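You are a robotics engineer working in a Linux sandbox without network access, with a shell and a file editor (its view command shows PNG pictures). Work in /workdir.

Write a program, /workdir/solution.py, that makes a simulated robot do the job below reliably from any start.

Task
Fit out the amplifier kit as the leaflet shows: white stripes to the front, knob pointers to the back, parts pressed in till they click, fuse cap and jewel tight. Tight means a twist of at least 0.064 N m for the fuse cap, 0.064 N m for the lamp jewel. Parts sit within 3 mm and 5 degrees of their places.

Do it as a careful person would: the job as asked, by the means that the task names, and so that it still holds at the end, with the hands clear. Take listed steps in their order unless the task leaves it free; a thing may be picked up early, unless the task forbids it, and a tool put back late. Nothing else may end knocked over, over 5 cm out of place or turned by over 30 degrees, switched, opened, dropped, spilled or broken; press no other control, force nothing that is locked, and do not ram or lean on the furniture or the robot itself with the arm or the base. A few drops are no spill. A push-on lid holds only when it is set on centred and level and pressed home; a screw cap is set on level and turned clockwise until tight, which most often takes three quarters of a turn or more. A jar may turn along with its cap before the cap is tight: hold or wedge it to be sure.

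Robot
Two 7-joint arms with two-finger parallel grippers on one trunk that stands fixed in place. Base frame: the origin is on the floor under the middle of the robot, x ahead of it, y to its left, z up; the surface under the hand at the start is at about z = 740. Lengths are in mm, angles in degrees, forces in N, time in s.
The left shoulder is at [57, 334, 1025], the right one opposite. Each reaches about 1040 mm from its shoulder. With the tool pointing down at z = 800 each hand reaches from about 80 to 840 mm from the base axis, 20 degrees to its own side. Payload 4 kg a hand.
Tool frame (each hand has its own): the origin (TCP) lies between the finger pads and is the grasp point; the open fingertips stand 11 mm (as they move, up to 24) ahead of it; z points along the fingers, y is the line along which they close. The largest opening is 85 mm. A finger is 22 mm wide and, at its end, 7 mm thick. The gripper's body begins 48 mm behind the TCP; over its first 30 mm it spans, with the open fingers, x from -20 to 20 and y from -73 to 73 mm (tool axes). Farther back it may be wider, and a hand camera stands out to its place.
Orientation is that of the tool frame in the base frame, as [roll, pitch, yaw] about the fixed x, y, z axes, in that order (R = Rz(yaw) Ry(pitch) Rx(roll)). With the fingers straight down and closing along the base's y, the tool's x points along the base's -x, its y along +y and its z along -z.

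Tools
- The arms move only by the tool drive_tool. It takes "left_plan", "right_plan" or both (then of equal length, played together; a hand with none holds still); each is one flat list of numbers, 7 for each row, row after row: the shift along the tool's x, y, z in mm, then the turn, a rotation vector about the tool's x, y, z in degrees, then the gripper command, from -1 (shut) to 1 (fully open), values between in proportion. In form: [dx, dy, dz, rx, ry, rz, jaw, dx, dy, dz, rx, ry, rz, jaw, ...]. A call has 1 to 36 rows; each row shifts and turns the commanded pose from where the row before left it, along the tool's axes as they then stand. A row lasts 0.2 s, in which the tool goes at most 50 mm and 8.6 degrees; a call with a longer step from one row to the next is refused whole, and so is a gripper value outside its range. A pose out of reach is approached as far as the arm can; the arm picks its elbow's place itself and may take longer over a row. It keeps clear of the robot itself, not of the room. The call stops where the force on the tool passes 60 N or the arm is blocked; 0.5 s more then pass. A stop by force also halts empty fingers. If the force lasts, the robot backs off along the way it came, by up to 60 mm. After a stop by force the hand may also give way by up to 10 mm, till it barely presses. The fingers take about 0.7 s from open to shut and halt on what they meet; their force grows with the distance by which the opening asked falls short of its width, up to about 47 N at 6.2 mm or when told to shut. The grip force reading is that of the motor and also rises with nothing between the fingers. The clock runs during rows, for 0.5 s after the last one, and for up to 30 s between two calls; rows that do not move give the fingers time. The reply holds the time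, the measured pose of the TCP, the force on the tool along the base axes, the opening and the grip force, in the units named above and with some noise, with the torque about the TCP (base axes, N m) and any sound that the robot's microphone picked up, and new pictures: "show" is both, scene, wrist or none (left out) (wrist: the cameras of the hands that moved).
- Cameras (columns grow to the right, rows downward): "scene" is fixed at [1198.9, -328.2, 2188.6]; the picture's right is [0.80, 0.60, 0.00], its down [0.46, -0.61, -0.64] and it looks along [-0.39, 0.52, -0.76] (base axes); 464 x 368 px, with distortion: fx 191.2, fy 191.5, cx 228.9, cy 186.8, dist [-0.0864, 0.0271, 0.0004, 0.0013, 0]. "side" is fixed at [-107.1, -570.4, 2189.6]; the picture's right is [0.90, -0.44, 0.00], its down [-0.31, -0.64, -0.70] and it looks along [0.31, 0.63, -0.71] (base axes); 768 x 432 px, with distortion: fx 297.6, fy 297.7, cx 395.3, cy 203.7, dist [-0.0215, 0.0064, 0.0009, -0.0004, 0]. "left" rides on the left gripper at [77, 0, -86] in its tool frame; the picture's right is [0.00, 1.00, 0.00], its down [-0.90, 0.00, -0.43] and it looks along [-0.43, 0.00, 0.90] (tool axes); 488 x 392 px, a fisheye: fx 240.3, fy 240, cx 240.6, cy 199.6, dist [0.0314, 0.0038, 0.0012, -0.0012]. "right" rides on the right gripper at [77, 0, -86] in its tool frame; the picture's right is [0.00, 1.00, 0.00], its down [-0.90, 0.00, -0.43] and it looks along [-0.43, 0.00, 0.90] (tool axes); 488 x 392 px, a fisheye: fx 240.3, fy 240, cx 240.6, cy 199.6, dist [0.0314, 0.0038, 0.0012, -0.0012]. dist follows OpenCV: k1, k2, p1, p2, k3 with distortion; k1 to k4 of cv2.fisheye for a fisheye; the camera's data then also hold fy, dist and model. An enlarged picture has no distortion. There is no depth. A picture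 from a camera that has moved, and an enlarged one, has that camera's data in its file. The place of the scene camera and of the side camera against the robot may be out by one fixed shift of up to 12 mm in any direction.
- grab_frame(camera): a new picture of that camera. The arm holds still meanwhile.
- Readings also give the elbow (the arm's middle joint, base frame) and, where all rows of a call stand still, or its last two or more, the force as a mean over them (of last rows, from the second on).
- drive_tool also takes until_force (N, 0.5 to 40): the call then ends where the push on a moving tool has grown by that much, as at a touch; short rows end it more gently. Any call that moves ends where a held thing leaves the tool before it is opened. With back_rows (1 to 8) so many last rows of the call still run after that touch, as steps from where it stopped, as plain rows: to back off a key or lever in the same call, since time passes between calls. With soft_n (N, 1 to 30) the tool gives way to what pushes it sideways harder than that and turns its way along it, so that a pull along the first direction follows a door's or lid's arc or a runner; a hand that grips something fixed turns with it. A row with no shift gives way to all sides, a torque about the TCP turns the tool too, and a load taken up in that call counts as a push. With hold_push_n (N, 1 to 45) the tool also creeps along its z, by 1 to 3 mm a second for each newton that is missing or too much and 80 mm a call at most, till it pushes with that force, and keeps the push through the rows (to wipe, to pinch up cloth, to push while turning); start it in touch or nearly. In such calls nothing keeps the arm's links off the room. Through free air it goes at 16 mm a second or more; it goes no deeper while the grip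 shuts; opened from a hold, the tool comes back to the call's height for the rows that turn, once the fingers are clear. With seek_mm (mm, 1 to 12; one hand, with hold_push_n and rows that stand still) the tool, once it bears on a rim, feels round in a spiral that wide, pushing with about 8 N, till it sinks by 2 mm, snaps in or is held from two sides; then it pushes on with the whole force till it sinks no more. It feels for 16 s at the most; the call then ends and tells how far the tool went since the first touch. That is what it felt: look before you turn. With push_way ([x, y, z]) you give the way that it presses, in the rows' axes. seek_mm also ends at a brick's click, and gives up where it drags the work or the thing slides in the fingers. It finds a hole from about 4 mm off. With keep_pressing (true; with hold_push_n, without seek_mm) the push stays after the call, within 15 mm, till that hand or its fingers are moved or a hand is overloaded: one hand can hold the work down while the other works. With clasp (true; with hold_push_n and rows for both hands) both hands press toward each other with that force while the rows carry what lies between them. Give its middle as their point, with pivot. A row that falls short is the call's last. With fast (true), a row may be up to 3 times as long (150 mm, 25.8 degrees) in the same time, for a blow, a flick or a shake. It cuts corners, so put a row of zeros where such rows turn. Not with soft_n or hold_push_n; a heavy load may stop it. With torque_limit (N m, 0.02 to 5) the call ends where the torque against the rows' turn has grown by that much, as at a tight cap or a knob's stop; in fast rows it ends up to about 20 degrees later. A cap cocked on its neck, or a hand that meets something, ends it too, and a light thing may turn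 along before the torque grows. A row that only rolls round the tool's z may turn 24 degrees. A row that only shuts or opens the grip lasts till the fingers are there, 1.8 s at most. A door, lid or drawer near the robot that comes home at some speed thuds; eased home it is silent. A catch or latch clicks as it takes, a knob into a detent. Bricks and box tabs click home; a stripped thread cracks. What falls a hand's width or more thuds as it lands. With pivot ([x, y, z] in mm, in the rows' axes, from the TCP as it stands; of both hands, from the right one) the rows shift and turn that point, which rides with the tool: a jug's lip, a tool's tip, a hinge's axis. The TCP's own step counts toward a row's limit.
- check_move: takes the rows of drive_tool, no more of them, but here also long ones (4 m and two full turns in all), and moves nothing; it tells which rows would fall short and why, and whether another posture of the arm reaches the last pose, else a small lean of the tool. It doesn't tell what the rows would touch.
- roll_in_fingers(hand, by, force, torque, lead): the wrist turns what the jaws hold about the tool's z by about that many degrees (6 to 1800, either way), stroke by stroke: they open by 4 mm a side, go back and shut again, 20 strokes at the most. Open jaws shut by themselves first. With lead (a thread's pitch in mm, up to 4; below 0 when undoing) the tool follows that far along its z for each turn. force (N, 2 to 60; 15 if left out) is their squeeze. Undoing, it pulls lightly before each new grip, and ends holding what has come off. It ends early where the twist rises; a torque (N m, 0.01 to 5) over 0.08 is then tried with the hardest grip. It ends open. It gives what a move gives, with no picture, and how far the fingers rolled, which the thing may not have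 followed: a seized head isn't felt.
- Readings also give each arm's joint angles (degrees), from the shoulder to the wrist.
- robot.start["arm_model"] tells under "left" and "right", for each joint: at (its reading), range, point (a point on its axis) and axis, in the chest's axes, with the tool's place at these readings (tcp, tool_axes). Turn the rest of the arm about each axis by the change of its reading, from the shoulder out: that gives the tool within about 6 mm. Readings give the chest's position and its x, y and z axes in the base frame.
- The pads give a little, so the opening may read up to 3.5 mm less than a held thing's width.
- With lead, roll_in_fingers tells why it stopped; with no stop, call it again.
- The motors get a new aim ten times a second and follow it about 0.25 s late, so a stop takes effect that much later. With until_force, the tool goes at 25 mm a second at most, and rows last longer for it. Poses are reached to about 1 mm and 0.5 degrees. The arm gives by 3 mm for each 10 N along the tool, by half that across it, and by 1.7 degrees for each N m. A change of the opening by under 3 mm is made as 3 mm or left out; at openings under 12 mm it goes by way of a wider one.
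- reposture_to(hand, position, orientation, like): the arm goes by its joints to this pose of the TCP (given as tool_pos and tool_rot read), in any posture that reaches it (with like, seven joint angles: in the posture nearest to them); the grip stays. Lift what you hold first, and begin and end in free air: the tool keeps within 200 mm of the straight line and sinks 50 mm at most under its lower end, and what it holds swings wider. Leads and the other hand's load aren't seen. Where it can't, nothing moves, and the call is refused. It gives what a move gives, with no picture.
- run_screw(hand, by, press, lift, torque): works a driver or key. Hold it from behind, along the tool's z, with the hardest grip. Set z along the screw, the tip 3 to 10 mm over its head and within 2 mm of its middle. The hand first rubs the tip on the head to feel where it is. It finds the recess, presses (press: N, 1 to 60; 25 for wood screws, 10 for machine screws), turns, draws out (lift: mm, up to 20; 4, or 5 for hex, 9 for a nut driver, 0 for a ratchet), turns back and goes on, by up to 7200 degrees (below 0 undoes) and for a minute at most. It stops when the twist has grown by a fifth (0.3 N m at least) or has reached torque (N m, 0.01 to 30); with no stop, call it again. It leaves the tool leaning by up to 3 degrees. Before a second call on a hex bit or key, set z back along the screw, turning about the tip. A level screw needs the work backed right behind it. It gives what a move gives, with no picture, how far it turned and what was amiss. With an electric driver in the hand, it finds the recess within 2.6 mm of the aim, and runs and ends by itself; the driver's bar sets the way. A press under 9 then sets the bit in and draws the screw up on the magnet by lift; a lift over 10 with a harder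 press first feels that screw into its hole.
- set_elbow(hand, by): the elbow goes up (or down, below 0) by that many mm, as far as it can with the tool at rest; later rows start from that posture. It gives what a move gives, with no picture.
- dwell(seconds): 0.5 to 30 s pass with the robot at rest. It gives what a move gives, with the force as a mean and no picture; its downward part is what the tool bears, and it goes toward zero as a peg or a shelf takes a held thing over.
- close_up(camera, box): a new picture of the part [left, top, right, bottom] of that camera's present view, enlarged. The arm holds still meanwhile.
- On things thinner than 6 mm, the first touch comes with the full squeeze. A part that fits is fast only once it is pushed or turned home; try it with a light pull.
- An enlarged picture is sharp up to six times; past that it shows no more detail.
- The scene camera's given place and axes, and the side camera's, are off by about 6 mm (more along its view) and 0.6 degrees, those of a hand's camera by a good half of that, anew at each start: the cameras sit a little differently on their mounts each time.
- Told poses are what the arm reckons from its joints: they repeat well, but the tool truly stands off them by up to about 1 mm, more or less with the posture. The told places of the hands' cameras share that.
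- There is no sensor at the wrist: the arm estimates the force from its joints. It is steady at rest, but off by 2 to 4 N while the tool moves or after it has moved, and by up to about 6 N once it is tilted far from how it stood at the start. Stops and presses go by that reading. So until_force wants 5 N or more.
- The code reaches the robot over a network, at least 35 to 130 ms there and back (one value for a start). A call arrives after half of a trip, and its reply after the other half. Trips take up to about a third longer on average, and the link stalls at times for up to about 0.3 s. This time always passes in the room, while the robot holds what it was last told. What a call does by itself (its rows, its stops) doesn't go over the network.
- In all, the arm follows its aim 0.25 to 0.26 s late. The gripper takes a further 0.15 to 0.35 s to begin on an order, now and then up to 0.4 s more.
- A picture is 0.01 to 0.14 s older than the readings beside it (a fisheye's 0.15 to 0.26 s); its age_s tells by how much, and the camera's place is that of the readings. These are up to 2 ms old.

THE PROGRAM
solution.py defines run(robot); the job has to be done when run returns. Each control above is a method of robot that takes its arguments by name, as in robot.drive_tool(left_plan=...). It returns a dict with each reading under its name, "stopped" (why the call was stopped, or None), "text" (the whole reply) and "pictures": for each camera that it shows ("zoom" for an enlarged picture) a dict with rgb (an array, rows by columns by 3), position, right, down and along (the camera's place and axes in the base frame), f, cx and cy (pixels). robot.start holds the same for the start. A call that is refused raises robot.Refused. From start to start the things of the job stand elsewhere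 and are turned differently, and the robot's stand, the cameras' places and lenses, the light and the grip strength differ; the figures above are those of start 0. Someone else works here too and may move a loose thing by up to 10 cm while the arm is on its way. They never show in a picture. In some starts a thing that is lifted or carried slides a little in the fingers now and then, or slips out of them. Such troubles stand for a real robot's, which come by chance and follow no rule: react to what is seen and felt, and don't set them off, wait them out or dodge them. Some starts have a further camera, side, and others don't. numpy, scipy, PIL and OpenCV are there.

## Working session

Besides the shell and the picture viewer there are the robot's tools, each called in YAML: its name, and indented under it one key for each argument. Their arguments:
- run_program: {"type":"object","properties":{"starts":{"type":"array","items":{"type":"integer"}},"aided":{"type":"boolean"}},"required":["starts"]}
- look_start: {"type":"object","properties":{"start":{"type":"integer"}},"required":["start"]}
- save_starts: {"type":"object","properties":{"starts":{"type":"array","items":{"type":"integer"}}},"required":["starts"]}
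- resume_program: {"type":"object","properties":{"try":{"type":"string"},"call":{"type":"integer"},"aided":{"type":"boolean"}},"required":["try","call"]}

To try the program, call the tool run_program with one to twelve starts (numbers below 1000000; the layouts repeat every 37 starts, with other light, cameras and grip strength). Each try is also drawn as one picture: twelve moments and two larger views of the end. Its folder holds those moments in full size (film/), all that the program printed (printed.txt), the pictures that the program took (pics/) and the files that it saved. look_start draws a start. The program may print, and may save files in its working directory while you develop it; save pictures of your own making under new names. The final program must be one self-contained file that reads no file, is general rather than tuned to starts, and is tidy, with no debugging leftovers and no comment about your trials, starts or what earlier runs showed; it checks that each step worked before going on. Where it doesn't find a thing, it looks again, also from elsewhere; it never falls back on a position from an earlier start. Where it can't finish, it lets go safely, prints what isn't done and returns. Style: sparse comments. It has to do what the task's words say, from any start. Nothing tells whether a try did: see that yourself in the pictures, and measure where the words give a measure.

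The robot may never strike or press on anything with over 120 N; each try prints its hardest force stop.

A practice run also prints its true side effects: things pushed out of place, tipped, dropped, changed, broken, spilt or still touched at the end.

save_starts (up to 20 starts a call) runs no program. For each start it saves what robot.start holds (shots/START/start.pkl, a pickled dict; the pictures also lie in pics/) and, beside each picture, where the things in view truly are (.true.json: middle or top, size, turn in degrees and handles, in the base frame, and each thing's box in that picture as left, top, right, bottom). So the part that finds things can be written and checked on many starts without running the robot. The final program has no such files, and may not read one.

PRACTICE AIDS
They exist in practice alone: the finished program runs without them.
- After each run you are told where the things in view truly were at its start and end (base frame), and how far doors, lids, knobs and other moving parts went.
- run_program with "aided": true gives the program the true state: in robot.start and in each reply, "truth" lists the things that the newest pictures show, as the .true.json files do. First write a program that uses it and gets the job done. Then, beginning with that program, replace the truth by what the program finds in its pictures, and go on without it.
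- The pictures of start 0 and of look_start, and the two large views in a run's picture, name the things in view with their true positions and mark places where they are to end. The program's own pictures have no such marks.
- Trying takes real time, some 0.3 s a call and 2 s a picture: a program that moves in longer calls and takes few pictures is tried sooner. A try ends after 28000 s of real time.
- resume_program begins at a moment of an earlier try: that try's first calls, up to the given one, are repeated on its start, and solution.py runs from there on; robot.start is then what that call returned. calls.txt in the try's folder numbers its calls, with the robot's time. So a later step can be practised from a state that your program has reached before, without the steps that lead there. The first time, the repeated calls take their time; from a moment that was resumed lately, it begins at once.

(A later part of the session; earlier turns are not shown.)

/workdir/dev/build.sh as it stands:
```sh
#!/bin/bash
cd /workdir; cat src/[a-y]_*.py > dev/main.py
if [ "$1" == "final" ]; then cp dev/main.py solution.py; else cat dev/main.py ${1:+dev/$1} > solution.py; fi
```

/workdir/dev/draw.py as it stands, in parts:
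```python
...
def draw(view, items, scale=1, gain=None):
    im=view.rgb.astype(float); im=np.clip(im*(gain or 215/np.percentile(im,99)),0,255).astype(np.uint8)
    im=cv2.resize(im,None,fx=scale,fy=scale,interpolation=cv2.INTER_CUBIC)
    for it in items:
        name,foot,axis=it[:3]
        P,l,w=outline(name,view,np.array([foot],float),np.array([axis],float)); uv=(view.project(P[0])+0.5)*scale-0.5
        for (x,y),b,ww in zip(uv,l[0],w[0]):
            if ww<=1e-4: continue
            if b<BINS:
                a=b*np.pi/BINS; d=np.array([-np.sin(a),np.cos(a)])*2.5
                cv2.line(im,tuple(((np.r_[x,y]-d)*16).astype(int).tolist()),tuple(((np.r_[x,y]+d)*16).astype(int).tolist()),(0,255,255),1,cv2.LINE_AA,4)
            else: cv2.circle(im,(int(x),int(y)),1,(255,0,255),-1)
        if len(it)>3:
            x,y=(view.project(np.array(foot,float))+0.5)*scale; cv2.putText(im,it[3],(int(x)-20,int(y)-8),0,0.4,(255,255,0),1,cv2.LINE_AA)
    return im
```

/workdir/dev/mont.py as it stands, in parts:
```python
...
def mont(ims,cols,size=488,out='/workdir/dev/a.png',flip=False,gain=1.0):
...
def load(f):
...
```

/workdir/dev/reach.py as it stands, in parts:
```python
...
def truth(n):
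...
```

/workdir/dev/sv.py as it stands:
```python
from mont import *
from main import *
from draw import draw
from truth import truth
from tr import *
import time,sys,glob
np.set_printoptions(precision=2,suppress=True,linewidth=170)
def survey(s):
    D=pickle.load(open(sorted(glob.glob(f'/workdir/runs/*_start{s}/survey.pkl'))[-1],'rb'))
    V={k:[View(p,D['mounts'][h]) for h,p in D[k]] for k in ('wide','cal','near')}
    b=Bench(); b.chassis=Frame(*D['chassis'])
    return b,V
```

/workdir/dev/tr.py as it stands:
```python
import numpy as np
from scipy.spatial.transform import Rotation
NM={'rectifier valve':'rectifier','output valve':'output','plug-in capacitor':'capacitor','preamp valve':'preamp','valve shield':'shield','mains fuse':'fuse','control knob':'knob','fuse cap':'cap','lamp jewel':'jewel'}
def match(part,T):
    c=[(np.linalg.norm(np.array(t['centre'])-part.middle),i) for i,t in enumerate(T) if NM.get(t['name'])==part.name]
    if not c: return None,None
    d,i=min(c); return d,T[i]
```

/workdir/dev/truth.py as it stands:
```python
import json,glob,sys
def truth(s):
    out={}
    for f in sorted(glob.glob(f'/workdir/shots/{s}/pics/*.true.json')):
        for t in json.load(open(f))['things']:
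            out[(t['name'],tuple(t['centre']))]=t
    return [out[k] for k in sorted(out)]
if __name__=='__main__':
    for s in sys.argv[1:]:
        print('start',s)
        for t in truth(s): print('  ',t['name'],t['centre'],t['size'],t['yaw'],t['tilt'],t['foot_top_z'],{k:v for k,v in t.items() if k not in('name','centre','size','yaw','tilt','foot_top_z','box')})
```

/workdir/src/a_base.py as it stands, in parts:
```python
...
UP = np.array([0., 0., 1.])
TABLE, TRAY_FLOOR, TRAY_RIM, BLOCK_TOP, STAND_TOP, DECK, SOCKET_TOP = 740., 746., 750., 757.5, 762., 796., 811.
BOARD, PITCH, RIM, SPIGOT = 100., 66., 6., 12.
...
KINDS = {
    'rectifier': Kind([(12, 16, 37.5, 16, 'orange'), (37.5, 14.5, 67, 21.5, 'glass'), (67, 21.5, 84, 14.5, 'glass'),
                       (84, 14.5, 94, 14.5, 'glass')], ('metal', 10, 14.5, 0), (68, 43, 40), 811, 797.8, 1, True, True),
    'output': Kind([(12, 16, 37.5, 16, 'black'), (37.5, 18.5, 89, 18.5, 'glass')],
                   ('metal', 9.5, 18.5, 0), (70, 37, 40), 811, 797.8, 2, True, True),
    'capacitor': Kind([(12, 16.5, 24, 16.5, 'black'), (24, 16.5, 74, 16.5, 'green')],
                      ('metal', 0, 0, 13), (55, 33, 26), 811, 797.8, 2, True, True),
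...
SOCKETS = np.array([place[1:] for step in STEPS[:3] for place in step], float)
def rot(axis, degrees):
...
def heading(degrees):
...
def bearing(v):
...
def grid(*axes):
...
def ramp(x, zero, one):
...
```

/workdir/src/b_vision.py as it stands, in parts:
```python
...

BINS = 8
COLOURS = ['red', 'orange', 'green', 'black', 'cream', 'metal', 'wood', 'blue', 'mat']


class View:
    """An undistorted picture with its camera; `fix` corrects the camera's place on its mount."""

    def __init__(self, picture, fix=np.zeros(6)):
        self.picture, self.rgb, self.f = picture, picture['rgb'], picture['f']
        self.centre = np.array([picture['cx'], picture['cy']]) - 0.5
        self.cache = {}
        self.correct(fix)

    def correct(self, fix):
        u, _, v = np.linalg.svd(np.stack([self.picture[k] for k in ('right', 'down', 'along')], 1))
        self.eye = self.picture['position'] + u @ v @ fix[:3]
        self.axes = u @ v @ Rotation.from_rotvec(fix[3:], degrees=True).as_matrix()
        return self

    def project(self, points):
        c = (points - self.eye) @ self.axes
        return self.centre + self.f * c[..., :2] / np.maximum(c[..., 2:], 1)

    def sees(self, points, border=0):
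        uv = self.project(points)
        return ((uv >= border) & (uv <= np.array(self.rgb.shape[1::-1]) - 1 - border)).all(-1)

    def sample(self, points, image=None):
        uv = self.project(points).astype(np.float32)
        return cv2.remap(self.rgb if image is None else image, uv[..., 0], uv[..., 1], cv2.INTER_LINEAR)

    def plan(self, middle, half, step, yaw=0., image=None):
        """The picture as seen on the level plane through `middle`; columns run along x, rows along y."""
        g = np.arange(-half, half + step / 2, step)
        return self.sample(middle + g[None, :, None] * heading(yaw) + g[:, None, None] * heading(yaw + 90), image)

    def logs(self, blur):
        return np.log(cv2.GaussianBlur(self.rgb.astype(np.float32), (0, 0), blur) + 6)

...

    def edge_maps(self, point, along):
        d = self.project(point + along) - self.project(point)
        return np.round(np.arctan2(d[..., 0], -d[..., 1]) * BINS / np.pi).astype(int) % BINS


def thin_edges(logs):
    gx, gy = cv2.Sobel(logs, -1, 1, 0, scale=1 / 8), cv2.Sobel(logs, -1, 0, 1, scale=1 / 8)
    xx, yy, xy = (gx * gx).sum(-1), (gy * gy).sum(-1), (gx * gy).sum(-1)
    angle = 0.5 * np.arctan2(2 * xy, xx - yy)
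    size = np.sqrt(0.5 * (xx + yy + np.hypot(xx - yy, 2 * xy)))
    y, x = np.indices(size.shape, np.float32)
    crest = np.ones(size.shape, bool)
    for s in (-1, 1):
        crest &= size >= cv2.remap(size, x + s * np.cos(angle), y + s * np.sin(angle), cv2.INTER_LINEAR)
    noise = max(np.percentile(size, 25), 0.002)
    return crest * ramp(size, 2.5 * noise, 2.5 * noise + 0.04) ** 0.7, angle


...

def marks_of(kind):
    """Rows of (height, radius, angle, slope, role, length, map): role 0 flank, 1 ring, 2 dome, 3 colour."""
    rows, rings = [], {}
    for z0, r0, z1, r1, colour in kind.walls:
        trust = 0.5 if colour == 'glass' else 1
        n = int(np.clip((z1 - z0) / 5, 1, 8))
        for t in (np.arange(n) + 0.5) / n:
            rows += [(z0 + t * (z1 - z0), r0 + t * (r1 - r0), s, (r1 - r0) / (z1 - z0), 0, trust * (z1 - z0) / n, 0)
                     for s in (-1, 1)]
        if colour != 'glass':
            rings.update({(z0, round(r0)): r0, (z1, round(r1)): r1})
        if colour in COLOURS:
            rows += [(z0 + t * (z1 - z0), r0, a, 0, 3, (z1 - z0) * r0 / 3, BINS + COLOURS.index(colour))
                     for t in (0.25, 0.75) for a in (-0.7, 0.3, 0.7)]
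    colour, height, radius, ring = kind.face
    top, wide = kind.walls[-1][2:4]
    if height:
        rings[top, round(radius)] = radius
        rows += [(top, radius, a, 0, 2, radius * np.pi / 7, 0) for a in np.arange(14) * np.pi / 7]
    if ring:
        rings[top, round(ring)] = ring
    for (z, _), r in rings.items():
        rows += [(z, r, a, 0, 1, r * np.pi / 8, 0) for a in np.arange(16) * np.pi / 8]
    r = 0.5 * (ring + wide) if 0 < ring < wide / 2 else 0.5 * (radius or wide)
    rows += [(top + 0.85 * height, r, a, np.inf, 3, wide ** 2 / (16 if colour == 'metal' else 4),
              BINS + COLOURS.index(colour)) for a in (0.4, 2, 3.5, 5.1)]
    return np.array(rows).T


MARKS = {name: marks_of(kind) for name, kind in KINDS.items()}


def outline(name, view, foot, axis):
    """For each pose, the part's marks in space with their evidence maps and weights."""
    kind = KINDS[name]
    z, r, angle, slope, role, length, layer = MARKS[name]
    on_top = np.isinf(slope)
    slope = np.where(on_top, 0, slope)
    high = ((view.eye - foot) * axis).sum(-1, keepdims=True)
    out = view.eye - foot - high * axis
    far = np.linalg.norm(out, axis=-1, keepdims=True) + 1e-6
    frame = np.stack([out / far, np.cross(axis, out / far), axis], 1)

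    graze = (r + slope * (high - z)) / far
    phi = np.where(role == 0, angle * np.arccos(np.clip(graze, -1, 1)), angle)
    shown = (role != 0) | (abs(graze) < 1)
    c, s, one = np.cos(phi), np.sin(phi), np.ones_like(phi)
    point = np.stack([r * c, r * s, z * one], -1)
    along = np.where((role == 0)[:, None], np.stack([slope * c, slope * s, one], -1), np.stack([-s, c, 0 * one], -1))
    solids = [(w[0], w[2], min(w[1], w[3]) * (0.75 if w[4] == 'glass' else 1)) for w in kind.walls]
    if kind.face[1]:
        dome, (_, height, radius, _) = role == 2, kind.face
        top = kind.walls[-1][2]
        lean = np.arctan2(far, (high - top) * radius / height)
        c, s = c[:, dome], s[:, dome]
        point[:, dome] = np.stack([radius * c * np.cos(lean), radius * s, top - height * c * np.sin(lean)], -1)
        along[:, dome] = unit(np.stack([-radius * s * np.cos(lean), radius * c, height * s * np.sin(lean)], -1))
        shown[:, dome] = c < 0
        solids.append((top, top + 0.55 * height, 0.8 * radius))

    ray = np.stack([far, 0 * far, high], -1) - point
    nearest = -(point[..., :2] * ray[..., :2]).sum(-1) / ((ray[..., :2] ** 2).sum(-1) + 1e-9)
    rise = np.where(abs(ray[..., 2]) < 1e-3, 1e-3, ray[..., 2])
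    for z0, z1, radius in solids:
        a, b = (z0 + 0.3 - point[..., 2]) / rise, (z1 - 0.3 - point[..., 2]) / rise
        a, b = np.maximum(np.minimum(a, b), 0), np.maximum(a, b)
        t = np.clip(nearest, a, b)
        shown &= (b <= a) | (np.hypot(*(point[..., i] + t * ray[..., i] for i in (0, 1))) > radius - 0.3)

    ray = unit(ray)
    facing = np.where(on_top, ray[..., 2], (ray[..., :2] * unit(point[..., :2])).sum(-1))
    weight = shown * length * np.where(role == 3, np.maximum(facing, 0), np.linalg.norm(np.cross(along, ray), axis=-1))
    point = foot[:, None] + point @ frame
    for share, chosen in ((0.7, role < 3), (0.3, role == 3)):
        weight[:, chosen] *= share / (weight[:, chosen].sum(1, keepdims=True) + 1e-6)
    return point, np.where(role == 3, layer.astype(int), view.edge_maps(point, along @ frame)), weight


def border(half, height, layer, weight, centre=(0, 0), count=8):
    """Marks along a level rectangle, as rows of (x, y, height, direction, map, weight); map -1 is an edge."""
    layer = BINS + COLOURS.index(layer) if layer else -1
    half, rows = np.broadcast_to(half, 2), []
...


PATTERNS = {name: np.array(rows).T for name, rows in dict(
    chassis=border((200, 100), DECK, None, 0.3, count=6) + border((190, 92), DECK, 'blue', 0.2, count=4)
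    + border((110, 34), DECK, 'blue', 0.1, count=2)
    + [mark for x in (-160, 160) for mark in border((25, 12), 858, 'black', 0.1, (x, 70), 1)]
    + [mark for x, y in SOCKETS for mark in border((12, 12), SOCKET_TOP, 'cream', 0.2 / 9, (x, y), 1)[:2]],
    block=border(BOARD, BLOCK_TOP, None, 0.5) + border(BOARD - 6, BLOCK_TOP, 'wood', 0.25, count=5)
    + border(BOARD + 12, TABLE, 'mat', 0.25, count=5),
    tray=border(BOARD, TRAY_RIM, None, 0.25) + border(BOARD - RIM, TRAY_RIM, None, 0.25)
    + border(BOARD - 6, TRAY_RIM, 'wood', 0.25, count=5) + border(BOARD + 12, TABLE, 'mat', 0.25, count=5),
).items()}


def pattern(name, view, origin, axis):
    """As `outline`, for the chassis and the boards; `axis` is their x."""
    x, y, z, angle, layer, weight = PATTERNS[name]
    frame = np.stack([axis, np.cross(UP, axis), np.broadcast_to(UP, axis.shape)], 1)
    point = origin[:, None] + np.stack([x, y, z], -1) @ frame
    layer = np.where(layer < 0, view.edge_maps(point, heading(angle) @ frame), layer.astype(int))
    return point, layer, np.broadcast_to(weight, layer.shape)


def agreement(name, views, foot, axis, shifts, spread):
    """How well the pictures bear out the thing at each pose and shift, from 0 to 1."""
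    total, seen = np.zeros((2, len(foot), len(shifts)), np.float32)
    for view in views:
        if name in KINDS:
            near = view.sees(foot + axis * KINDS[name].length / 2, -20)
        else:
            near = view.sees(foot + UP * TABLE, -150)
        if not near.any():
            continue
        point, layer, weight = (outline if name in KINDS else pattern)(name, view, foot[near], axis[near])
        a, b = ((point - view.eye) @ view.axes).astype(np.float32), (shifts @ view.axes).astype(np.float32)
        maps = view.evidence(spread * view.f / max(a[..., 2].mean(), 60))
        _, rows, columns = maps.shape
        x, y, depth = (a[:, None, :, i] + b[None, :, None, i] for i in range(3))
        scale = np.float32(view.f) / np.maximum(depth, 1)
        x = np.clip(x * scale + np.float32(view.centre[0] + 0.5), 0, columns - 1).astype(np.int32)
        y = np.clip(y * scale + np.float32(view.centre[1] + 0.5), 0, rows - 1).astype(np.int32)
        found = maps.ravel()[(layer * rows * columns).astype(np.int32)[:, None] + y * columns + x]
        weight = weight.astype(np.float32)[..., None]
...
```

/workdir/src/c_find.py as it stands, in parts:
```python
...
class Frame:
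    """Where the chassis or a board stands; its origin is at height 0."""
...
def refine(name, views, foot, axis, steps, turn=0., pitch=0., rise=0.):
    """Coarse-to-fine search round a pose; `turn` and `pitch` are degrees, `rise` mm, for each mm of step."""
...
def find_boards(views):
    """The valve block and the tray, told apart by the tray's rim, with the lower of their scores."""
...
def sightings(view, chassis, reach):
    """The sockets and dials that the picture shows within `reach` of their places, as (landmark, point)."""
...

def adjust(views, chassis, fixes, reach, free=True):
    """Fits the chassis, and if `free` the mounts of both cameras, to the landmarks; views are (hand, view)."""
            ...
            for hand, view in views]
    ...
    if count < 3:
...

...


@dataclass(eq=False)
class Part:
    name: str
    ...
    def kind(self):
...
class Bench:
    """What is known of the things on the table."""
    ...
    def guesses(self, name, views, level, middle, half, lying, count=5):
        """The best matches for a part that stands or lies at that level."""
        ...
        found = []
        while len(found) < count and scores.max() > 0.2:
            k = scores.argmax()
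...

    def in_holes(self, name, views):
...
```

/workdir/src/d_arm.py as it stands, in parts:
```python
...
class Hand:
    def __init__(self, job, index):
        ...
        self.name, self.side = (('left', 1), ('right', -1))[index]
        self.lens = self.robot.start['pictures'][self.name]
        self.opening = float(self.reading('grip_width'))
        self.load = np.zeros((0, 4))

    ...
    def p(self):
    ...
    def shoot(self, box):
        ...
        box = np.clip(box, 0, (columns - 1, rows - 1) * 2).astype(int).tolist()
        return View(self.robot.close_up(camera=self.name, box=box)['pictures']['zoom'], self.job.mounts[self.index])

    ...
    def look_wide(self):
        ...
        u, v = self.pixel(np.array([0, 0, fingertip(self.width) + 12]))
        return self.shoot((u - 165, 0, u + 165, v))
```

```bash
cd /workdir && python - <<'E'
s=open('src/b_vision.py').read()
a=s.index("BINS = 8"); b=s.index("    def project(self")
s=s[:a]+'''BINS = 8
COLOURS = ['red', 'orange', 'green', 'black', 'cream', 'metal', 'wood', 'blue', 'mat', 'ground']
MAT_HUE = np.array([0., -0.23])


class Camera:
    """What is learnt about a hand camera: how it sits on its mount (mm, degrees) and its colour cast."""

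    def __init__(self):
        self.fix, self.cast = np.zeros(6), np.zeros(2)

    def balance(self, views):
        """Takes the commonest greenish hue in the pictures for the mat's."""
        hues = np.concatenate([view.hues()[0][::6, ::6].reshape(-1, 2) for view in views])
        hue = MAT_HUE
        for _ in range(10):
            hue = np.average(hues, 0, np.exp(-((hues - hue) ** 2).sum(1) / 0.005) + 1e-12)
        self.cast = self.cast + hue - MAT_HUE


class View:
    """An undistorted picture with its camera."""

    def __init__(self, picture, camera):
        self.picture, self.camera, self.rgb, self.f = picture, camera, picture['rgb'], picture['f']
        self.centre = np.array([picture['cx'], picture['cy']]) - 0.5
        self.cache = {}
        self.correct()

    def correct(self):
        u, _, v = np.linalg.svd(np.stack([self.picture[k] for k in ('right', 'down', 'along')], 1))
        self.eye = self.picture['position'] + u @ v @ self.camera.fix[:3]
        self.axes = u @ v @ Rotation.from_rotvec(self.camera.fix[3:], degrees=True).as_matrix()

'''+s[b:]
a=s.index("    def logs(self"); b=s.index("    def edge_maps")
s=s[:a]+'''    def logs(self, floor):
        return np.log(cv2.GaussianBlur(self.rgb.astype(np.float32), (0, 0), 1.1) + floor)

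    def hues(self):
        logs = self.logs(6)
        return logs[..., ::2] - logs[..., 1:2] - self.camera.cast.astype(np.float32), logs

    @cached_property
    def colours(self):
        hues, logs = self.hues()
        u, v = hues.transpose(2, 0, 1)
        light = logs.max(-1) - np.clip(np.percentile(logs[::4, ::4, 1], 65), np.log(60), np.log(110))

        def near(u0, v0, du, dv):
            return ramp(np.hypot((u - u0) / du, (v - v0) / dv), 1.6, 0.8)
        maps = dict(red=ramp(u, 0.5, 0.75) * ramp(v, -0.85, -0.65),
                    orange=ramp(u, 0.3, 0.42) * ramp(v, -0.65, -0.85),
                    green=ramp(u, -0.1, -0.25) * ramp(v, -0.27, -0.4),
                    black=ramp(light, -0.25, -0.6) * ramp(np.hypot(u - 0.08, v + 0.15), 0.42, 0.28),
                    cream=near(0.15, -0.36, 0.1, 0.12) * ramp(light, -0.5, 0.1),
                    metal=near(0.12, -0.17, 0.09, 0.13) * ramp(light, -1.1, -0.7),
                    wood=near(0.33, -0.58, 0.15, 0.2),
                    blue=ramp(v - u, -0.1, 0.1),
                    mat=near(*MAT_HUE, 0.07, 0.09))
        maps['ground'] = np.maximum(maps['mat'], maps['wood'])
        return (1 + 254 * np.array([maps[c] for c in COLOURS])).astype(np.uint8)

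    @cached_property
    def edges(self):
        strength, angle = thin_edges(self.logs(T.floor))
        return [(255 * strength * ramp(np.cos(2 * angle - 2 * np.pi * b / BINS), 0.45, 0.87)).astype(np.uint8)
                for b in range(BINS)]

    def evidence(self, spread):
        """Maps of edges by direction, widened to about `spread` pixels, then of colours; 0 only on the border."""
        spread = max(1, round(spread))
        if spread not in self.cache:
            disc = cv2.getStructuringElement(cv2.MORPH_ELLIPSE, (2 * spread + 1,) * 2)
            maps = [cv2.GaussianBlur(cv2.dilate(edge, disc), (0, 0), 0.3 + 0.45 * spread) for edge in self.edges]
            clutter = [cv2.blur(np.roll(maps, BINS // 2, 0)[b], (2 * spread + T.cl,) * 2) for b in range(BINS)]
            maps = [cv2.max(cv2.addWeighted(a, 1, b, -T.lam, 0), 1) for a, b in zip(maps, clutter)]
            maps = np.concatenate([maps, self.colours])
            maps[:, [0, -1]] = maps[:, :, [0, -1]] = 0
            self.cache[spread] = maps
        return self.cache[spread]

'''+s[b:]
s=s.replace("clutter = [cv2.blur(np.roll(maps, BINS // 2, 0)[b], (2 * spread + T.cl,) * 2) for b in range(BINS)]","clutter = [cv2.blur(maps[b - BINS // 2], (2 * spread + T.cl,) * 2) for b in range(BINS)]")
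s=s.replace("ramp(size, 2.5 * noise, 2.5 * noise + 0.04) ** 0.7","ramp(size, 2.5 * noise, 2.5 * noise + T.full) ** 0.7")
s=s.replace("BINS = 8\n","class T: floor=25; cl=7; lam=0.7; full=0.035; we=0.6; wc=0.25; wg=0.15\nBINS = 8\n")
# marks
a=s.index("def marks_of"); b=s.index("MARKS = ")
s=s[:a]+'''def marks_of(kind):
    """Rows of (height, radius, angle, slope, role, weight, map); the roles are named in `outline`."""
    rows, rings = [], {}
    for z0, r0, z1, r1, colour in kind.walls:
        trust = 0.6 if colour == 'glass' else 1
        n = int(np.clip((z1 - z0) / 5, 1, 8))
        for t, s in grid((np.arange(n) + 0.5) / n, (-1, 1)):
            rows.append((z0 + t * (z1 - z0), r0 + t * (r1 - r0), s, (r1 - r0) / (z1 - z0), 0, trust * (z1 - z0) / n, 0))
        if colour != 'glass':
            rings.update({(z0, round(r0)): r0, (z1, round(r1)): r1})
        if colour in COLOURS:
            rows += [(z0 + t * (z1 - z0), r0, a, 0, 3, (z1 - z0) * r0 / 3, BINS + COLOURS.index(colour))
                     for t in (0.25, 0.75) for a in (-0.7, 0.3, 0.7)]
    colour, height, radius, ring = kind.face
    top, wide = kind.walls[-1][2:4]
    if height:
        if colour != 'metal':
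            rings[top, round(radius)] = radius
        rows += [(top, radius, a, 0, 2, radius * np.pi / 10, 0) for a in np.arange(20) * np.pi / 10]
    if ring:
        rings[top, round(ring)] = ring
    for (z, _), r in rings.items():
        rows += [(z, r, a, 0, 1, r * np.pi / 8, 0) for a in np.arange(16) * np.pi / 8]
    r = 0.5 * (ring + wide) if 0 < ring < wide / 2 else 0.5 * (radius or wide)
    rows += [(top + 0.85 * height, r, a, np.inf, 3, wide ** 2 / (16 if colour == 'metal' else 4),
              BINS + COLOURS.index(colour)) for a in (0.4, 2, 3.5, 5.1)]
    rows += [(t * kind.length, kind.radius + 4, s, 0, 4, 1, BINS + COLOURS.index('ground'))
             for t, s in grid((0.15, 0.5, 0.85), (-1, 1))]
    return np.array(rows).T


'''+s[b:]
s=s.replace('''    z, r, angle, slope, role, length, layer = MARKS[name]
''','''    z, r, angle, slope, role, length, layer = MARKS[name]
    flank, _, dome, paint, ground = (role == k for k in range(5))
''')
s=s.replace("phi = np.where(role == 0, angle","phi = np.where(flank | ground, angle").replace("shown = (role != 0) | (abs(graze) < 1)","shown = ~flank | (abs(graze) < 1)").replace("np.where((role == 0)[:, None]","np.where(flank[:, None]").replace("dome, (_, height, radius, _) = role == 2, kind.face","_, height, radius, _ = kind.face")
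s=s.replace("        shown[:, dome] = c < 0\n","        shown[:, dome] = point[:, dome, 2] > top - 0.3 * height * np.cos(lean) * 3\n")
a=s.index("    weight = shown * length"); b=s.index("def border")
s=s[:a]+'''    weight = shown * length * np.where(paint, np.maximum(facing, 0), np.linalg.norm(np.cross(along, ray), axis=-1))
    for chosen in (role < 3, paint, ground):
        weight[:, chosen] /= weight[:, chosen].sum(1, keepdims=True) + 1e-6
    point = foot[:, None] + point @ frame
    layer = np.where(role < 3, view.edge_maps(point, along @ frame), layer.astype(int))
    return point, layer, weight[..., None] * np.stack([role < 3, paint, ground], -1)


'''+s[b:]
a=s.index("PATTERNS = {"); 
s=s[:a]+'''PATTERNS = {name: np.array(rows).T for name, rows in dict(
    chassis=border((200, 100), DECK, None, 1, count=6) + border((190, 92), DECK, 'blue', 0.7, count=4)
    + border((110, 34), DECK, 'blue', 0.3, count=2)
    + [mark for x in (-160, 160) for mark in border((25, 12), 858, 'black', 0.25, (x, 70), 1)]
    + [mark for x, y in SOCKETS for mark in border(12, SOCKET_TOP, 'cream', 1 / 9, (x, y), 1)[:2]],
    block=border(BOARD, BLOCK_TOP, None, 1) + border(BOARD - 6, BLOCK_TOP, 'wood', 1, count=5)
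    + border(BOARD + 12, TABLE, 'mat', 1, count=5),
    tray=border(BOARD, TRAY_RIM, None, 0.5) + border(BOARD - RIM, TRAY_RIM, None, 0.5)
    + border(BOARD - 6, TRAY_RIM, 'wood', 1, count=5) + border(BOARD + 12, TABLE, 'mat', 1, count=5),
    stand=border(12, STAND_TOP, None, 1, count=5) + border(8, STAND_TOP, 'wood', 1, count=1)
    + border(18, TRAY_FLOOR, 'ground', 1, count=1),
).items()}


def pattern(name, view, origin, axis):
    """As `outline`, for the chassis and the boards; `axis` is their x."""
    x, y, z, angle, layer, weight = PATTERNS[name]
    frame = np.stack([axis, np.cross(UP, axis), np.broadcast_to(UP, axis.shape)], 1)
    point = origin[:, None] + np.stack([x, y, z], -1) @ frame
    main = np.isin(layer - BINS, [COLOURS.index('wood'), COLOURS.index('blue')])
    groups = np.stack([layer < 0, main, (layer >= 0) & ~main], -1)
    layer = np.where(layer < 0, view.edge_maps(point, heading(angle) @ frame), layer.astype(int))
    return point, layer, np.broadcast_to(weight[:, None] * groups, (*layer.shape, 3))


def agreement(name, views, foot, axis, shifts, spread, raw=False):
    """How well edges, colours and surroundings bear out the thing at each pose and shift, from 0 to 1."""
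    total, seen = np.zeros((2, len(foot), len(shifts), 3), np.float32)
    for view in views:
        if name in KINDS:
            near = view.sees(foot + axis * KINDS[name].length / 2, -20)
        else:
            near = view.sees(foot + UP * TABLE, -150)
        if not near.any():
            continue
        point, layer, weight = (outline if name in KINDS else pattern)(name, view, foot[near], axis[near])
        a, b = ((point - view.eye) @ view.axes).astype(np.float32), (shifts @ view.axes).astype(np.float32)
        maps = view.evidence(spread * view.f / max(a[..., 2].mean(), 60))
        _, rows, columns = maps.shape
        x, y, depth = (a[:, None, :, i] + b[None, :, None, i] for i in range(3))
        scale = np.float32(view.f) / np.maximum(depth, 1)
        x = np.clip(x * scale + np.float32(view.centre[0] + 0.5), 0, columns - 1).astype(np.int32)
        y = np.clip(y * scale + np.float32(view.centre[1] + 0.5), 0, rows - 1).astype(np.int32)
        found = maps.ravel()[(layer * rows * columns).astype(np.int32)[:, None] + y * columns + x]
        weight = weight.astype(np.float32)
        total[near] += found @ weight / 255
        seen[near] += (found > 0) @ weight
    edges, colours, surroundings = np.moveaxis(total / np.maximum(seen, 1), -1, 0)
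    if raw: return edges, colours, surroundings
    return edges * (0.35 + 0.65 * colours) * (0.6 + 0.4 * surroundings)
'''
s=s.replace("point[:, dome, 2] > top - 0.3 * height * np.cos(lean) * 3","c < 1.3 * np.cos(lean) ** 4")
open('src/b_vision.py','w').write(s)

s=open('src/c_find.py').read()
a=s.index("def adjust("); b=s.index("@dataclass(eq=False)\nclass Part")
s=s[:a]+'''def adjust(views, chassis, reach, cameras=()):
    """Fits the chassis, and the mounts of those cameras, to the landmarks; also tells how many were seen."""
    seen = [(view, [(mark, view.project(point)) for mark, point in sightings(view, chassis, reach)]) for view in views]
    seen = [(view, *map(np.array, zip(*marks))) for view, marks in seen if marks]
    count = sum(len(marks) for _, marks, _ in seen)
    if count < 3:
        return chassis, count

    def misses(x):
        for camera, fix in zip(cameras, x[3:].reshape(-1, 6)):
            camera.fix = fix.copy()
        for view in views:
            view.correct()
        out = [x[3:] * np.tile([0.05, 0.05, 0.05, 0.4, 0.4, 0.4], len(cameras))]
        for view, marks, pixels in seen:
            points = np.r_[x[:2], 0] + marks @ rot(UP, x[2]).T
            size = np.linalg.norm(points - view.eye, axis=1, keepdims=True) / view.f
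            out.append(((view.project(points) - pixels) * size).ravel())
        return np.concatenate(out)
    x = np.concatenate([chassis.origin[:2], [chassis.yaw], *(camera.fix for camera in cameras)])
    x = least_squares(misses, x, loss='cauchy', f_scale=reach / 10).x
    misses(x)
    return Frame(np.r_[x[:2], 0], x[2]), count


'''+s[b:]
open('src/c_find.py','w').write(s)
s=open('src/d_arm.py').read()
s=s.replace("self.job.mounts[self.index])","self.camera)").replace("        self.lens = self.robot.start['pictures'][self.name]\n","        self.lens, self.camera = self.robot.start['pictures'][self.name], Camera()\n")
s=s.replace("return self.shoot((u - 165, 0, u + 165, v))","return self.shoot((u - v / 2 - 10, 0, u + v / 2 + 10, v + 20))")
open('src/d_arm.py','w').write(s)
s=open('dev/draw.py').read()
s=s.replace("zip(uv,l[0],w[0])","zip(uv,l[0],w[0].sum(-1))")
open('dev/draw.py','w').write(s)
s=open('dev/sv.py').read()
s=s.replace("    V={k:[View(p,D['mounts'][h]) for","    C=[Camera(),Camera()]; C[0].fix,C[1].fix=D['mounts']\n    V={k:[View(p,C[h]) for").replace("    b=Bench();","    C[0].balance(V['wide'][:6]); C[1].balance(V['wide'][6:])\n    b=Bench();")
open('dev/sv.py','w').write(s)
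E
dev/build.sh; cd dev; cat > t4.py <<'E'
from sv import *
ims=[]
for s in (0,3,4,7,16,20,22,23):
    b,V=survey(s); T_=truth(s)
    sc,b.block,b.tray=find_boards(V['wide']); vs=V['near']
    for nm in ('block','tray'):
        f=getattr(b,nm); q,o,a=refine(nm,vs+V['wide'],f.origin,heading(f.yaw),(1,0.4),turn=0.5); setattr(b,nm,Frame(o,bearing(a)))
    print(s,'boards',round(float(sc),2),'chassis',round(float(refine('chassis',V['wide'],b.chassis.origin,heading(b.chassis.yaw),(1.5,.6))[0]),2))
    N=['rectifier','output','capacitor','preamp']
    S=np.array([[p.score for p in b.in_holes(n,vs)] for n in N]); line=''
    for k,h in enumerate(b.holes):
        t=[NM[t['name']] for t in T_ if t['name'] in NM and np.hypot(*(np.array(t['centre'])-h)[:2])<6]
        i=N.index(t[0]) if t else None
        line+=f" {t[0][:4]} {S[i,k]:.2f}/{np.delete(S[:,k],i).max():.2f}" if t else f" ---- /{S[:,k].max():.2f}"
    print('  ',line); line=''; P=[]
    for n in ('shield','knob','fuse','cap','jewel'):
        G=b.guesses(n,vs,TRAY_FLOOR,b.tray.origin,128,False,KINDS[n].count+2); line+=f" {n} "+' '.join(f'{g.score:.2f}' for g in G); P+=G[:KINDS[n].count]
    print('  ',line)
    ims.append(draw(vs[0],[(p.name,p.foot,p.axis) for p in P]))
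mont(ims,4,450)
E
sed -i 's/scores.max() > 0.2/scores.max() > 0.05/' ../src/c_find.py; ./build.sh; python t4.py
```

```text
0 boards 0.37 chassis 0.38
    prea 0.47/0.13 prea 0.41/0.14 ---- /0.06 capa 0.43/0.13 prea 0.42/0.12 ---- /0.06 outp 0.32/0.17 rect 0.46/0.16 outp 0.28/0.17
    shield 0.63 0.59 0.45 0.47 0.11 0.09 knob 0.65 0.59 0.58 0.62 0.23 0.12 fuse 0.33 0.19 0.16 cap 0.34 0.18 0.15 jewel 0.64 0.18 0.17
3 boards 0.41 chassis 0.42
    ---- /0.05 prea 0.41/0.13 prea 0.51/0.17 capa 0.41/0.13 prea 0.37/0.12 capa 0.39/0.16 outp 0.31/0.15 rect 0.42/0.16 outp 0.24/0.16
    shield 0.65 0.61 0.49 0.50 0.12 0.11 knob 0.65 0.56 0.58 0.59 0.23 0.14 fuse 0.21 0.31 0.18 cap 0.31 0.17 0.14 jewel 0.64 0.20 0.17
4 boards 0.47 chassis 0.44
    capa 0.49/0.22 prea 0.46/0.13 prea 0.59/0.18 ---- /0.04 prea 0.39/0.12 capa 0.44/0.17 ---- /0.05 rect 0.48/0.18 outp 0.24/0.16
    shield 0.61 0.58 0.47 0.11 0.11 0.09 knob 0.61 0.57 0.59 0.56 0.24 0.12 fuse 0.32 0.19 0.15 cap 0.35 0.17 0.14 jewel 0.62 0.19 0.18
7 boards 0.39 chassis 0.36
    prea 0.51/0.17 ---- /0.05 ---- /0.07 capa 0.42/0.12 prea 0.37/0.12 capa 0.41/0.17 outp 0.31/0.16 rect 0.47/0.17 outp 0.26/0.16
    shield 0.65 0.63 0.41 0.10 0.11 0.09 knob 0.63 0.61 0.54 0.55 0.24 0.14 fuse 0.31 0.18 0.20 cap 0.36 0.16 0.15 jewel 0.63 0.20 0.18
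16 boards 0.28 chassis 0.38
    ---- /0.09 ---- /0.02 ---- /0.00 ---- /0.07 ---- /0.01 ---- /0.00 ---- /0.04 ---- /0.01 ---- /0.00
    shield 0.69 0.68 0.49 0.52 0.09 0.07 knob 0.64 0.59 0.63 0.57 0.23 0.13 fuse 0.28 0.18 0.17 cap 0.37 0.17 0.15 jewel 0.69 0.19 0.19
20 boards 0.37 chassis 0.46
    prea 0.53/0.23 ---- /0.05 ---- /0.07 capa 0.41/0.19 prea 0.41/0.13 capa 0.41/0.17 outp 0.27/0.20 rect 0.51/0.19 outp 0.26/0.18
    shield 0.71 0.68 0.66 0.57 0.11 0.09 knob 0.62 0.61 0.60 0.56 0.24 0.15 fuse 0.27 0.19 0.18 cap 0.37 0.18 0.15 jewel 0.68 0.18 0.18
22 boards 0.4 chassis 0.4
    prea 0.45/0.14 prea 0.38/0.13 ---- /0.06 capa 0.39/0.13 ---- /0.05 capa 0.39/0.16 outp 0.27/0.15 rect 0.45/0.16 outp 0.27/0.17
    shield 0.62 0.62 0.65 0.51 0.10 0.09 knob 0.60 0.59 0.55 0.61 0.23 0.12 fuse 0.30 0.17 0.19 cap 0.15 0.17 0.13 jewel 0.66 0.18 0.18
23 boards 0.47 chassis 0.38
    prea 0.50/0.15 prea 0.46/0.14 prea 0.58/0.20 capa 0.42/0.12 prea 0.43/0.14 capa 0.43/0.19 ---- /0.05 rect 0.51/0.19 outp 0.36/0.18
    shield 0.65 0.66 0.53 0.59 0.12 0.08 knob 0.64 0.63 0.55 0.56 0.23 0.12 fuse 0.19 0.27 0.17 cap 0.32 0.16 0.16 jewel 0.67 0.20 0.18
```

View /workdir/dev/a.png

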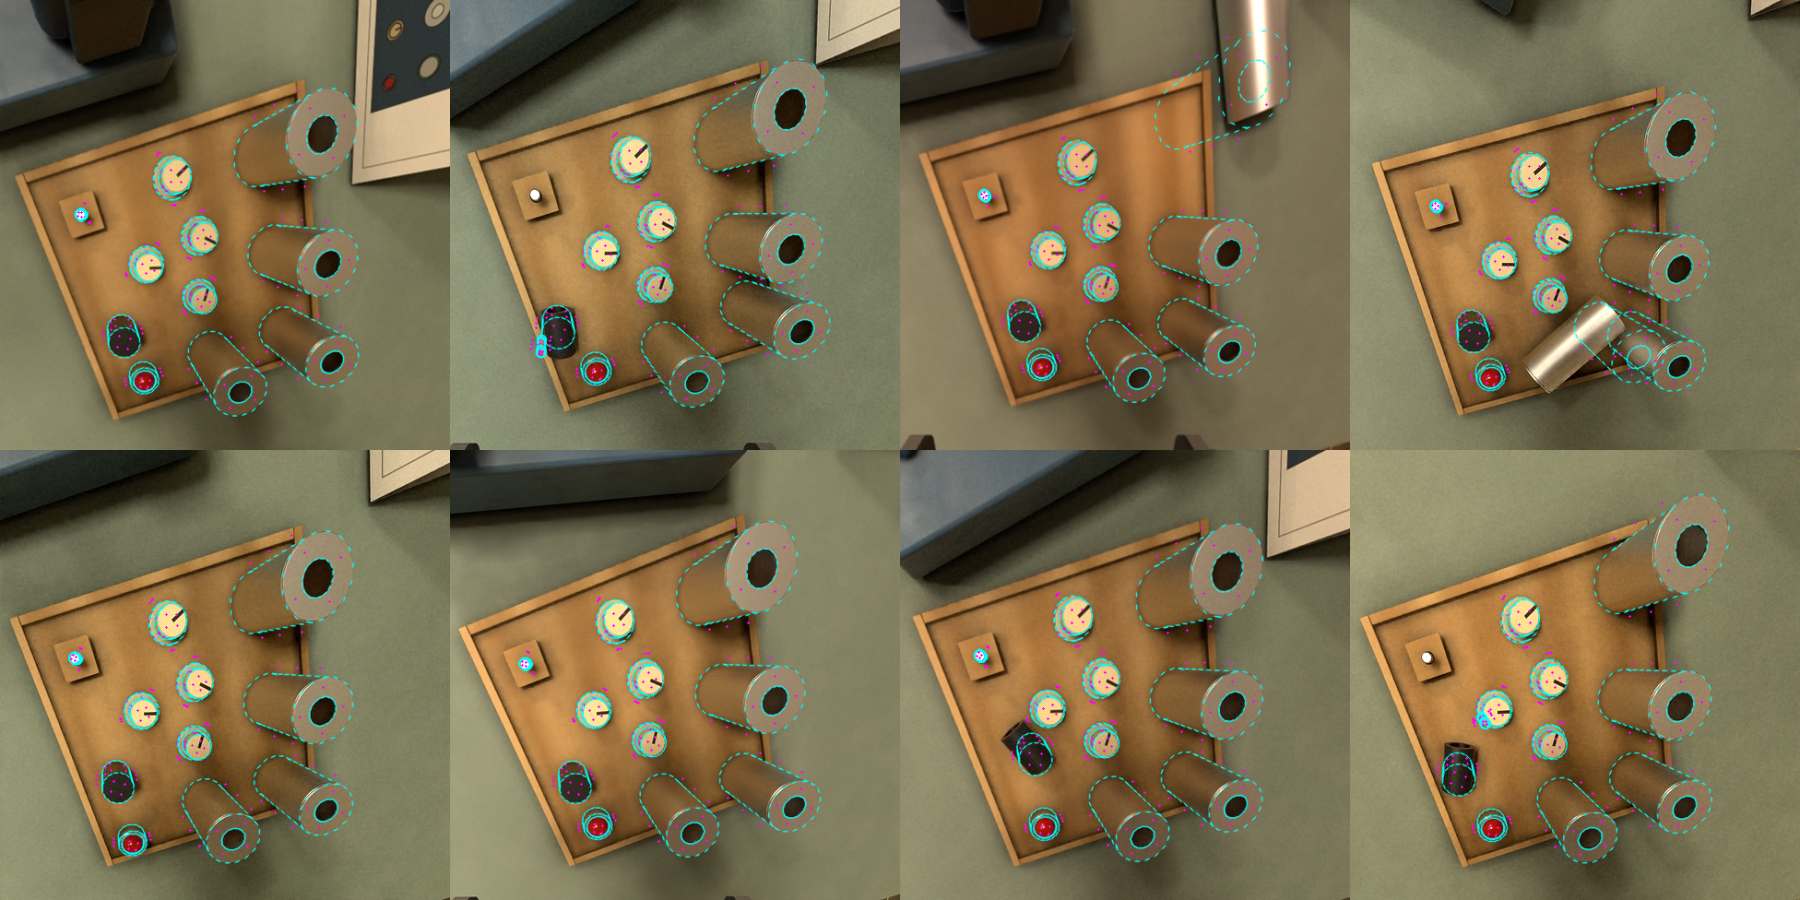

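```bash
cd /workdir/dev; cat > t1.py <<'E'
from sv import *
S=pickle.load(open('../runs/009_start30/saves.pkl','rb')); fx=pickle.load(open('ba.pkl','rb'))
C={'left':Camera(),'right':Camera()}; C['left'].fix=fx[:6]; C['right'].fix=fx[7:13]
names=['output','rectifier','capacitor','preamp','shield','knob','fuse','cap','jewel']; ims=[]
for i,n in enumerate(names):
    if n not in sys.argv[1:]: continue
    s=S[3*i]; h=s['hand']; v=View(s['pictures']['zoom'],C[h]); p=np.array(s['reading'][h+'_tool_pos']); z=745.4 if KINDS[n].plug else 746
    sc,f,a=refine(n,[v],np.array([p[0],p[1],z]),UP,(1,0.4,0.15))
    print(n,f-p,round(sc,2),np.ravel(agreement(n,[v],f[None],UP[None],np.zeros((1,3)),0.4,True)))
    ims+=[draw(v,[(n,f,UP)]),np.max(v.edges,0)]
mont(ims[::2]+ims[1::2],len(ims)//2,488)
E
python t1.py output preamp fuse cap
```

```text
output [ -1.05  -0.65 -89.9 ] 0.22 [0.5  0.21 0.79]
preamp [  0.4    0.45 -66.8 ] 0.38 [0.67 0.9  0.56]
fuse [  3.55   0.7  -44.5 ] 0.15 [0.55 0.55 0.09]
cap [ -0.35   0.1  -42.3 ] 0.2 [0.61 0.31 0.46]
```

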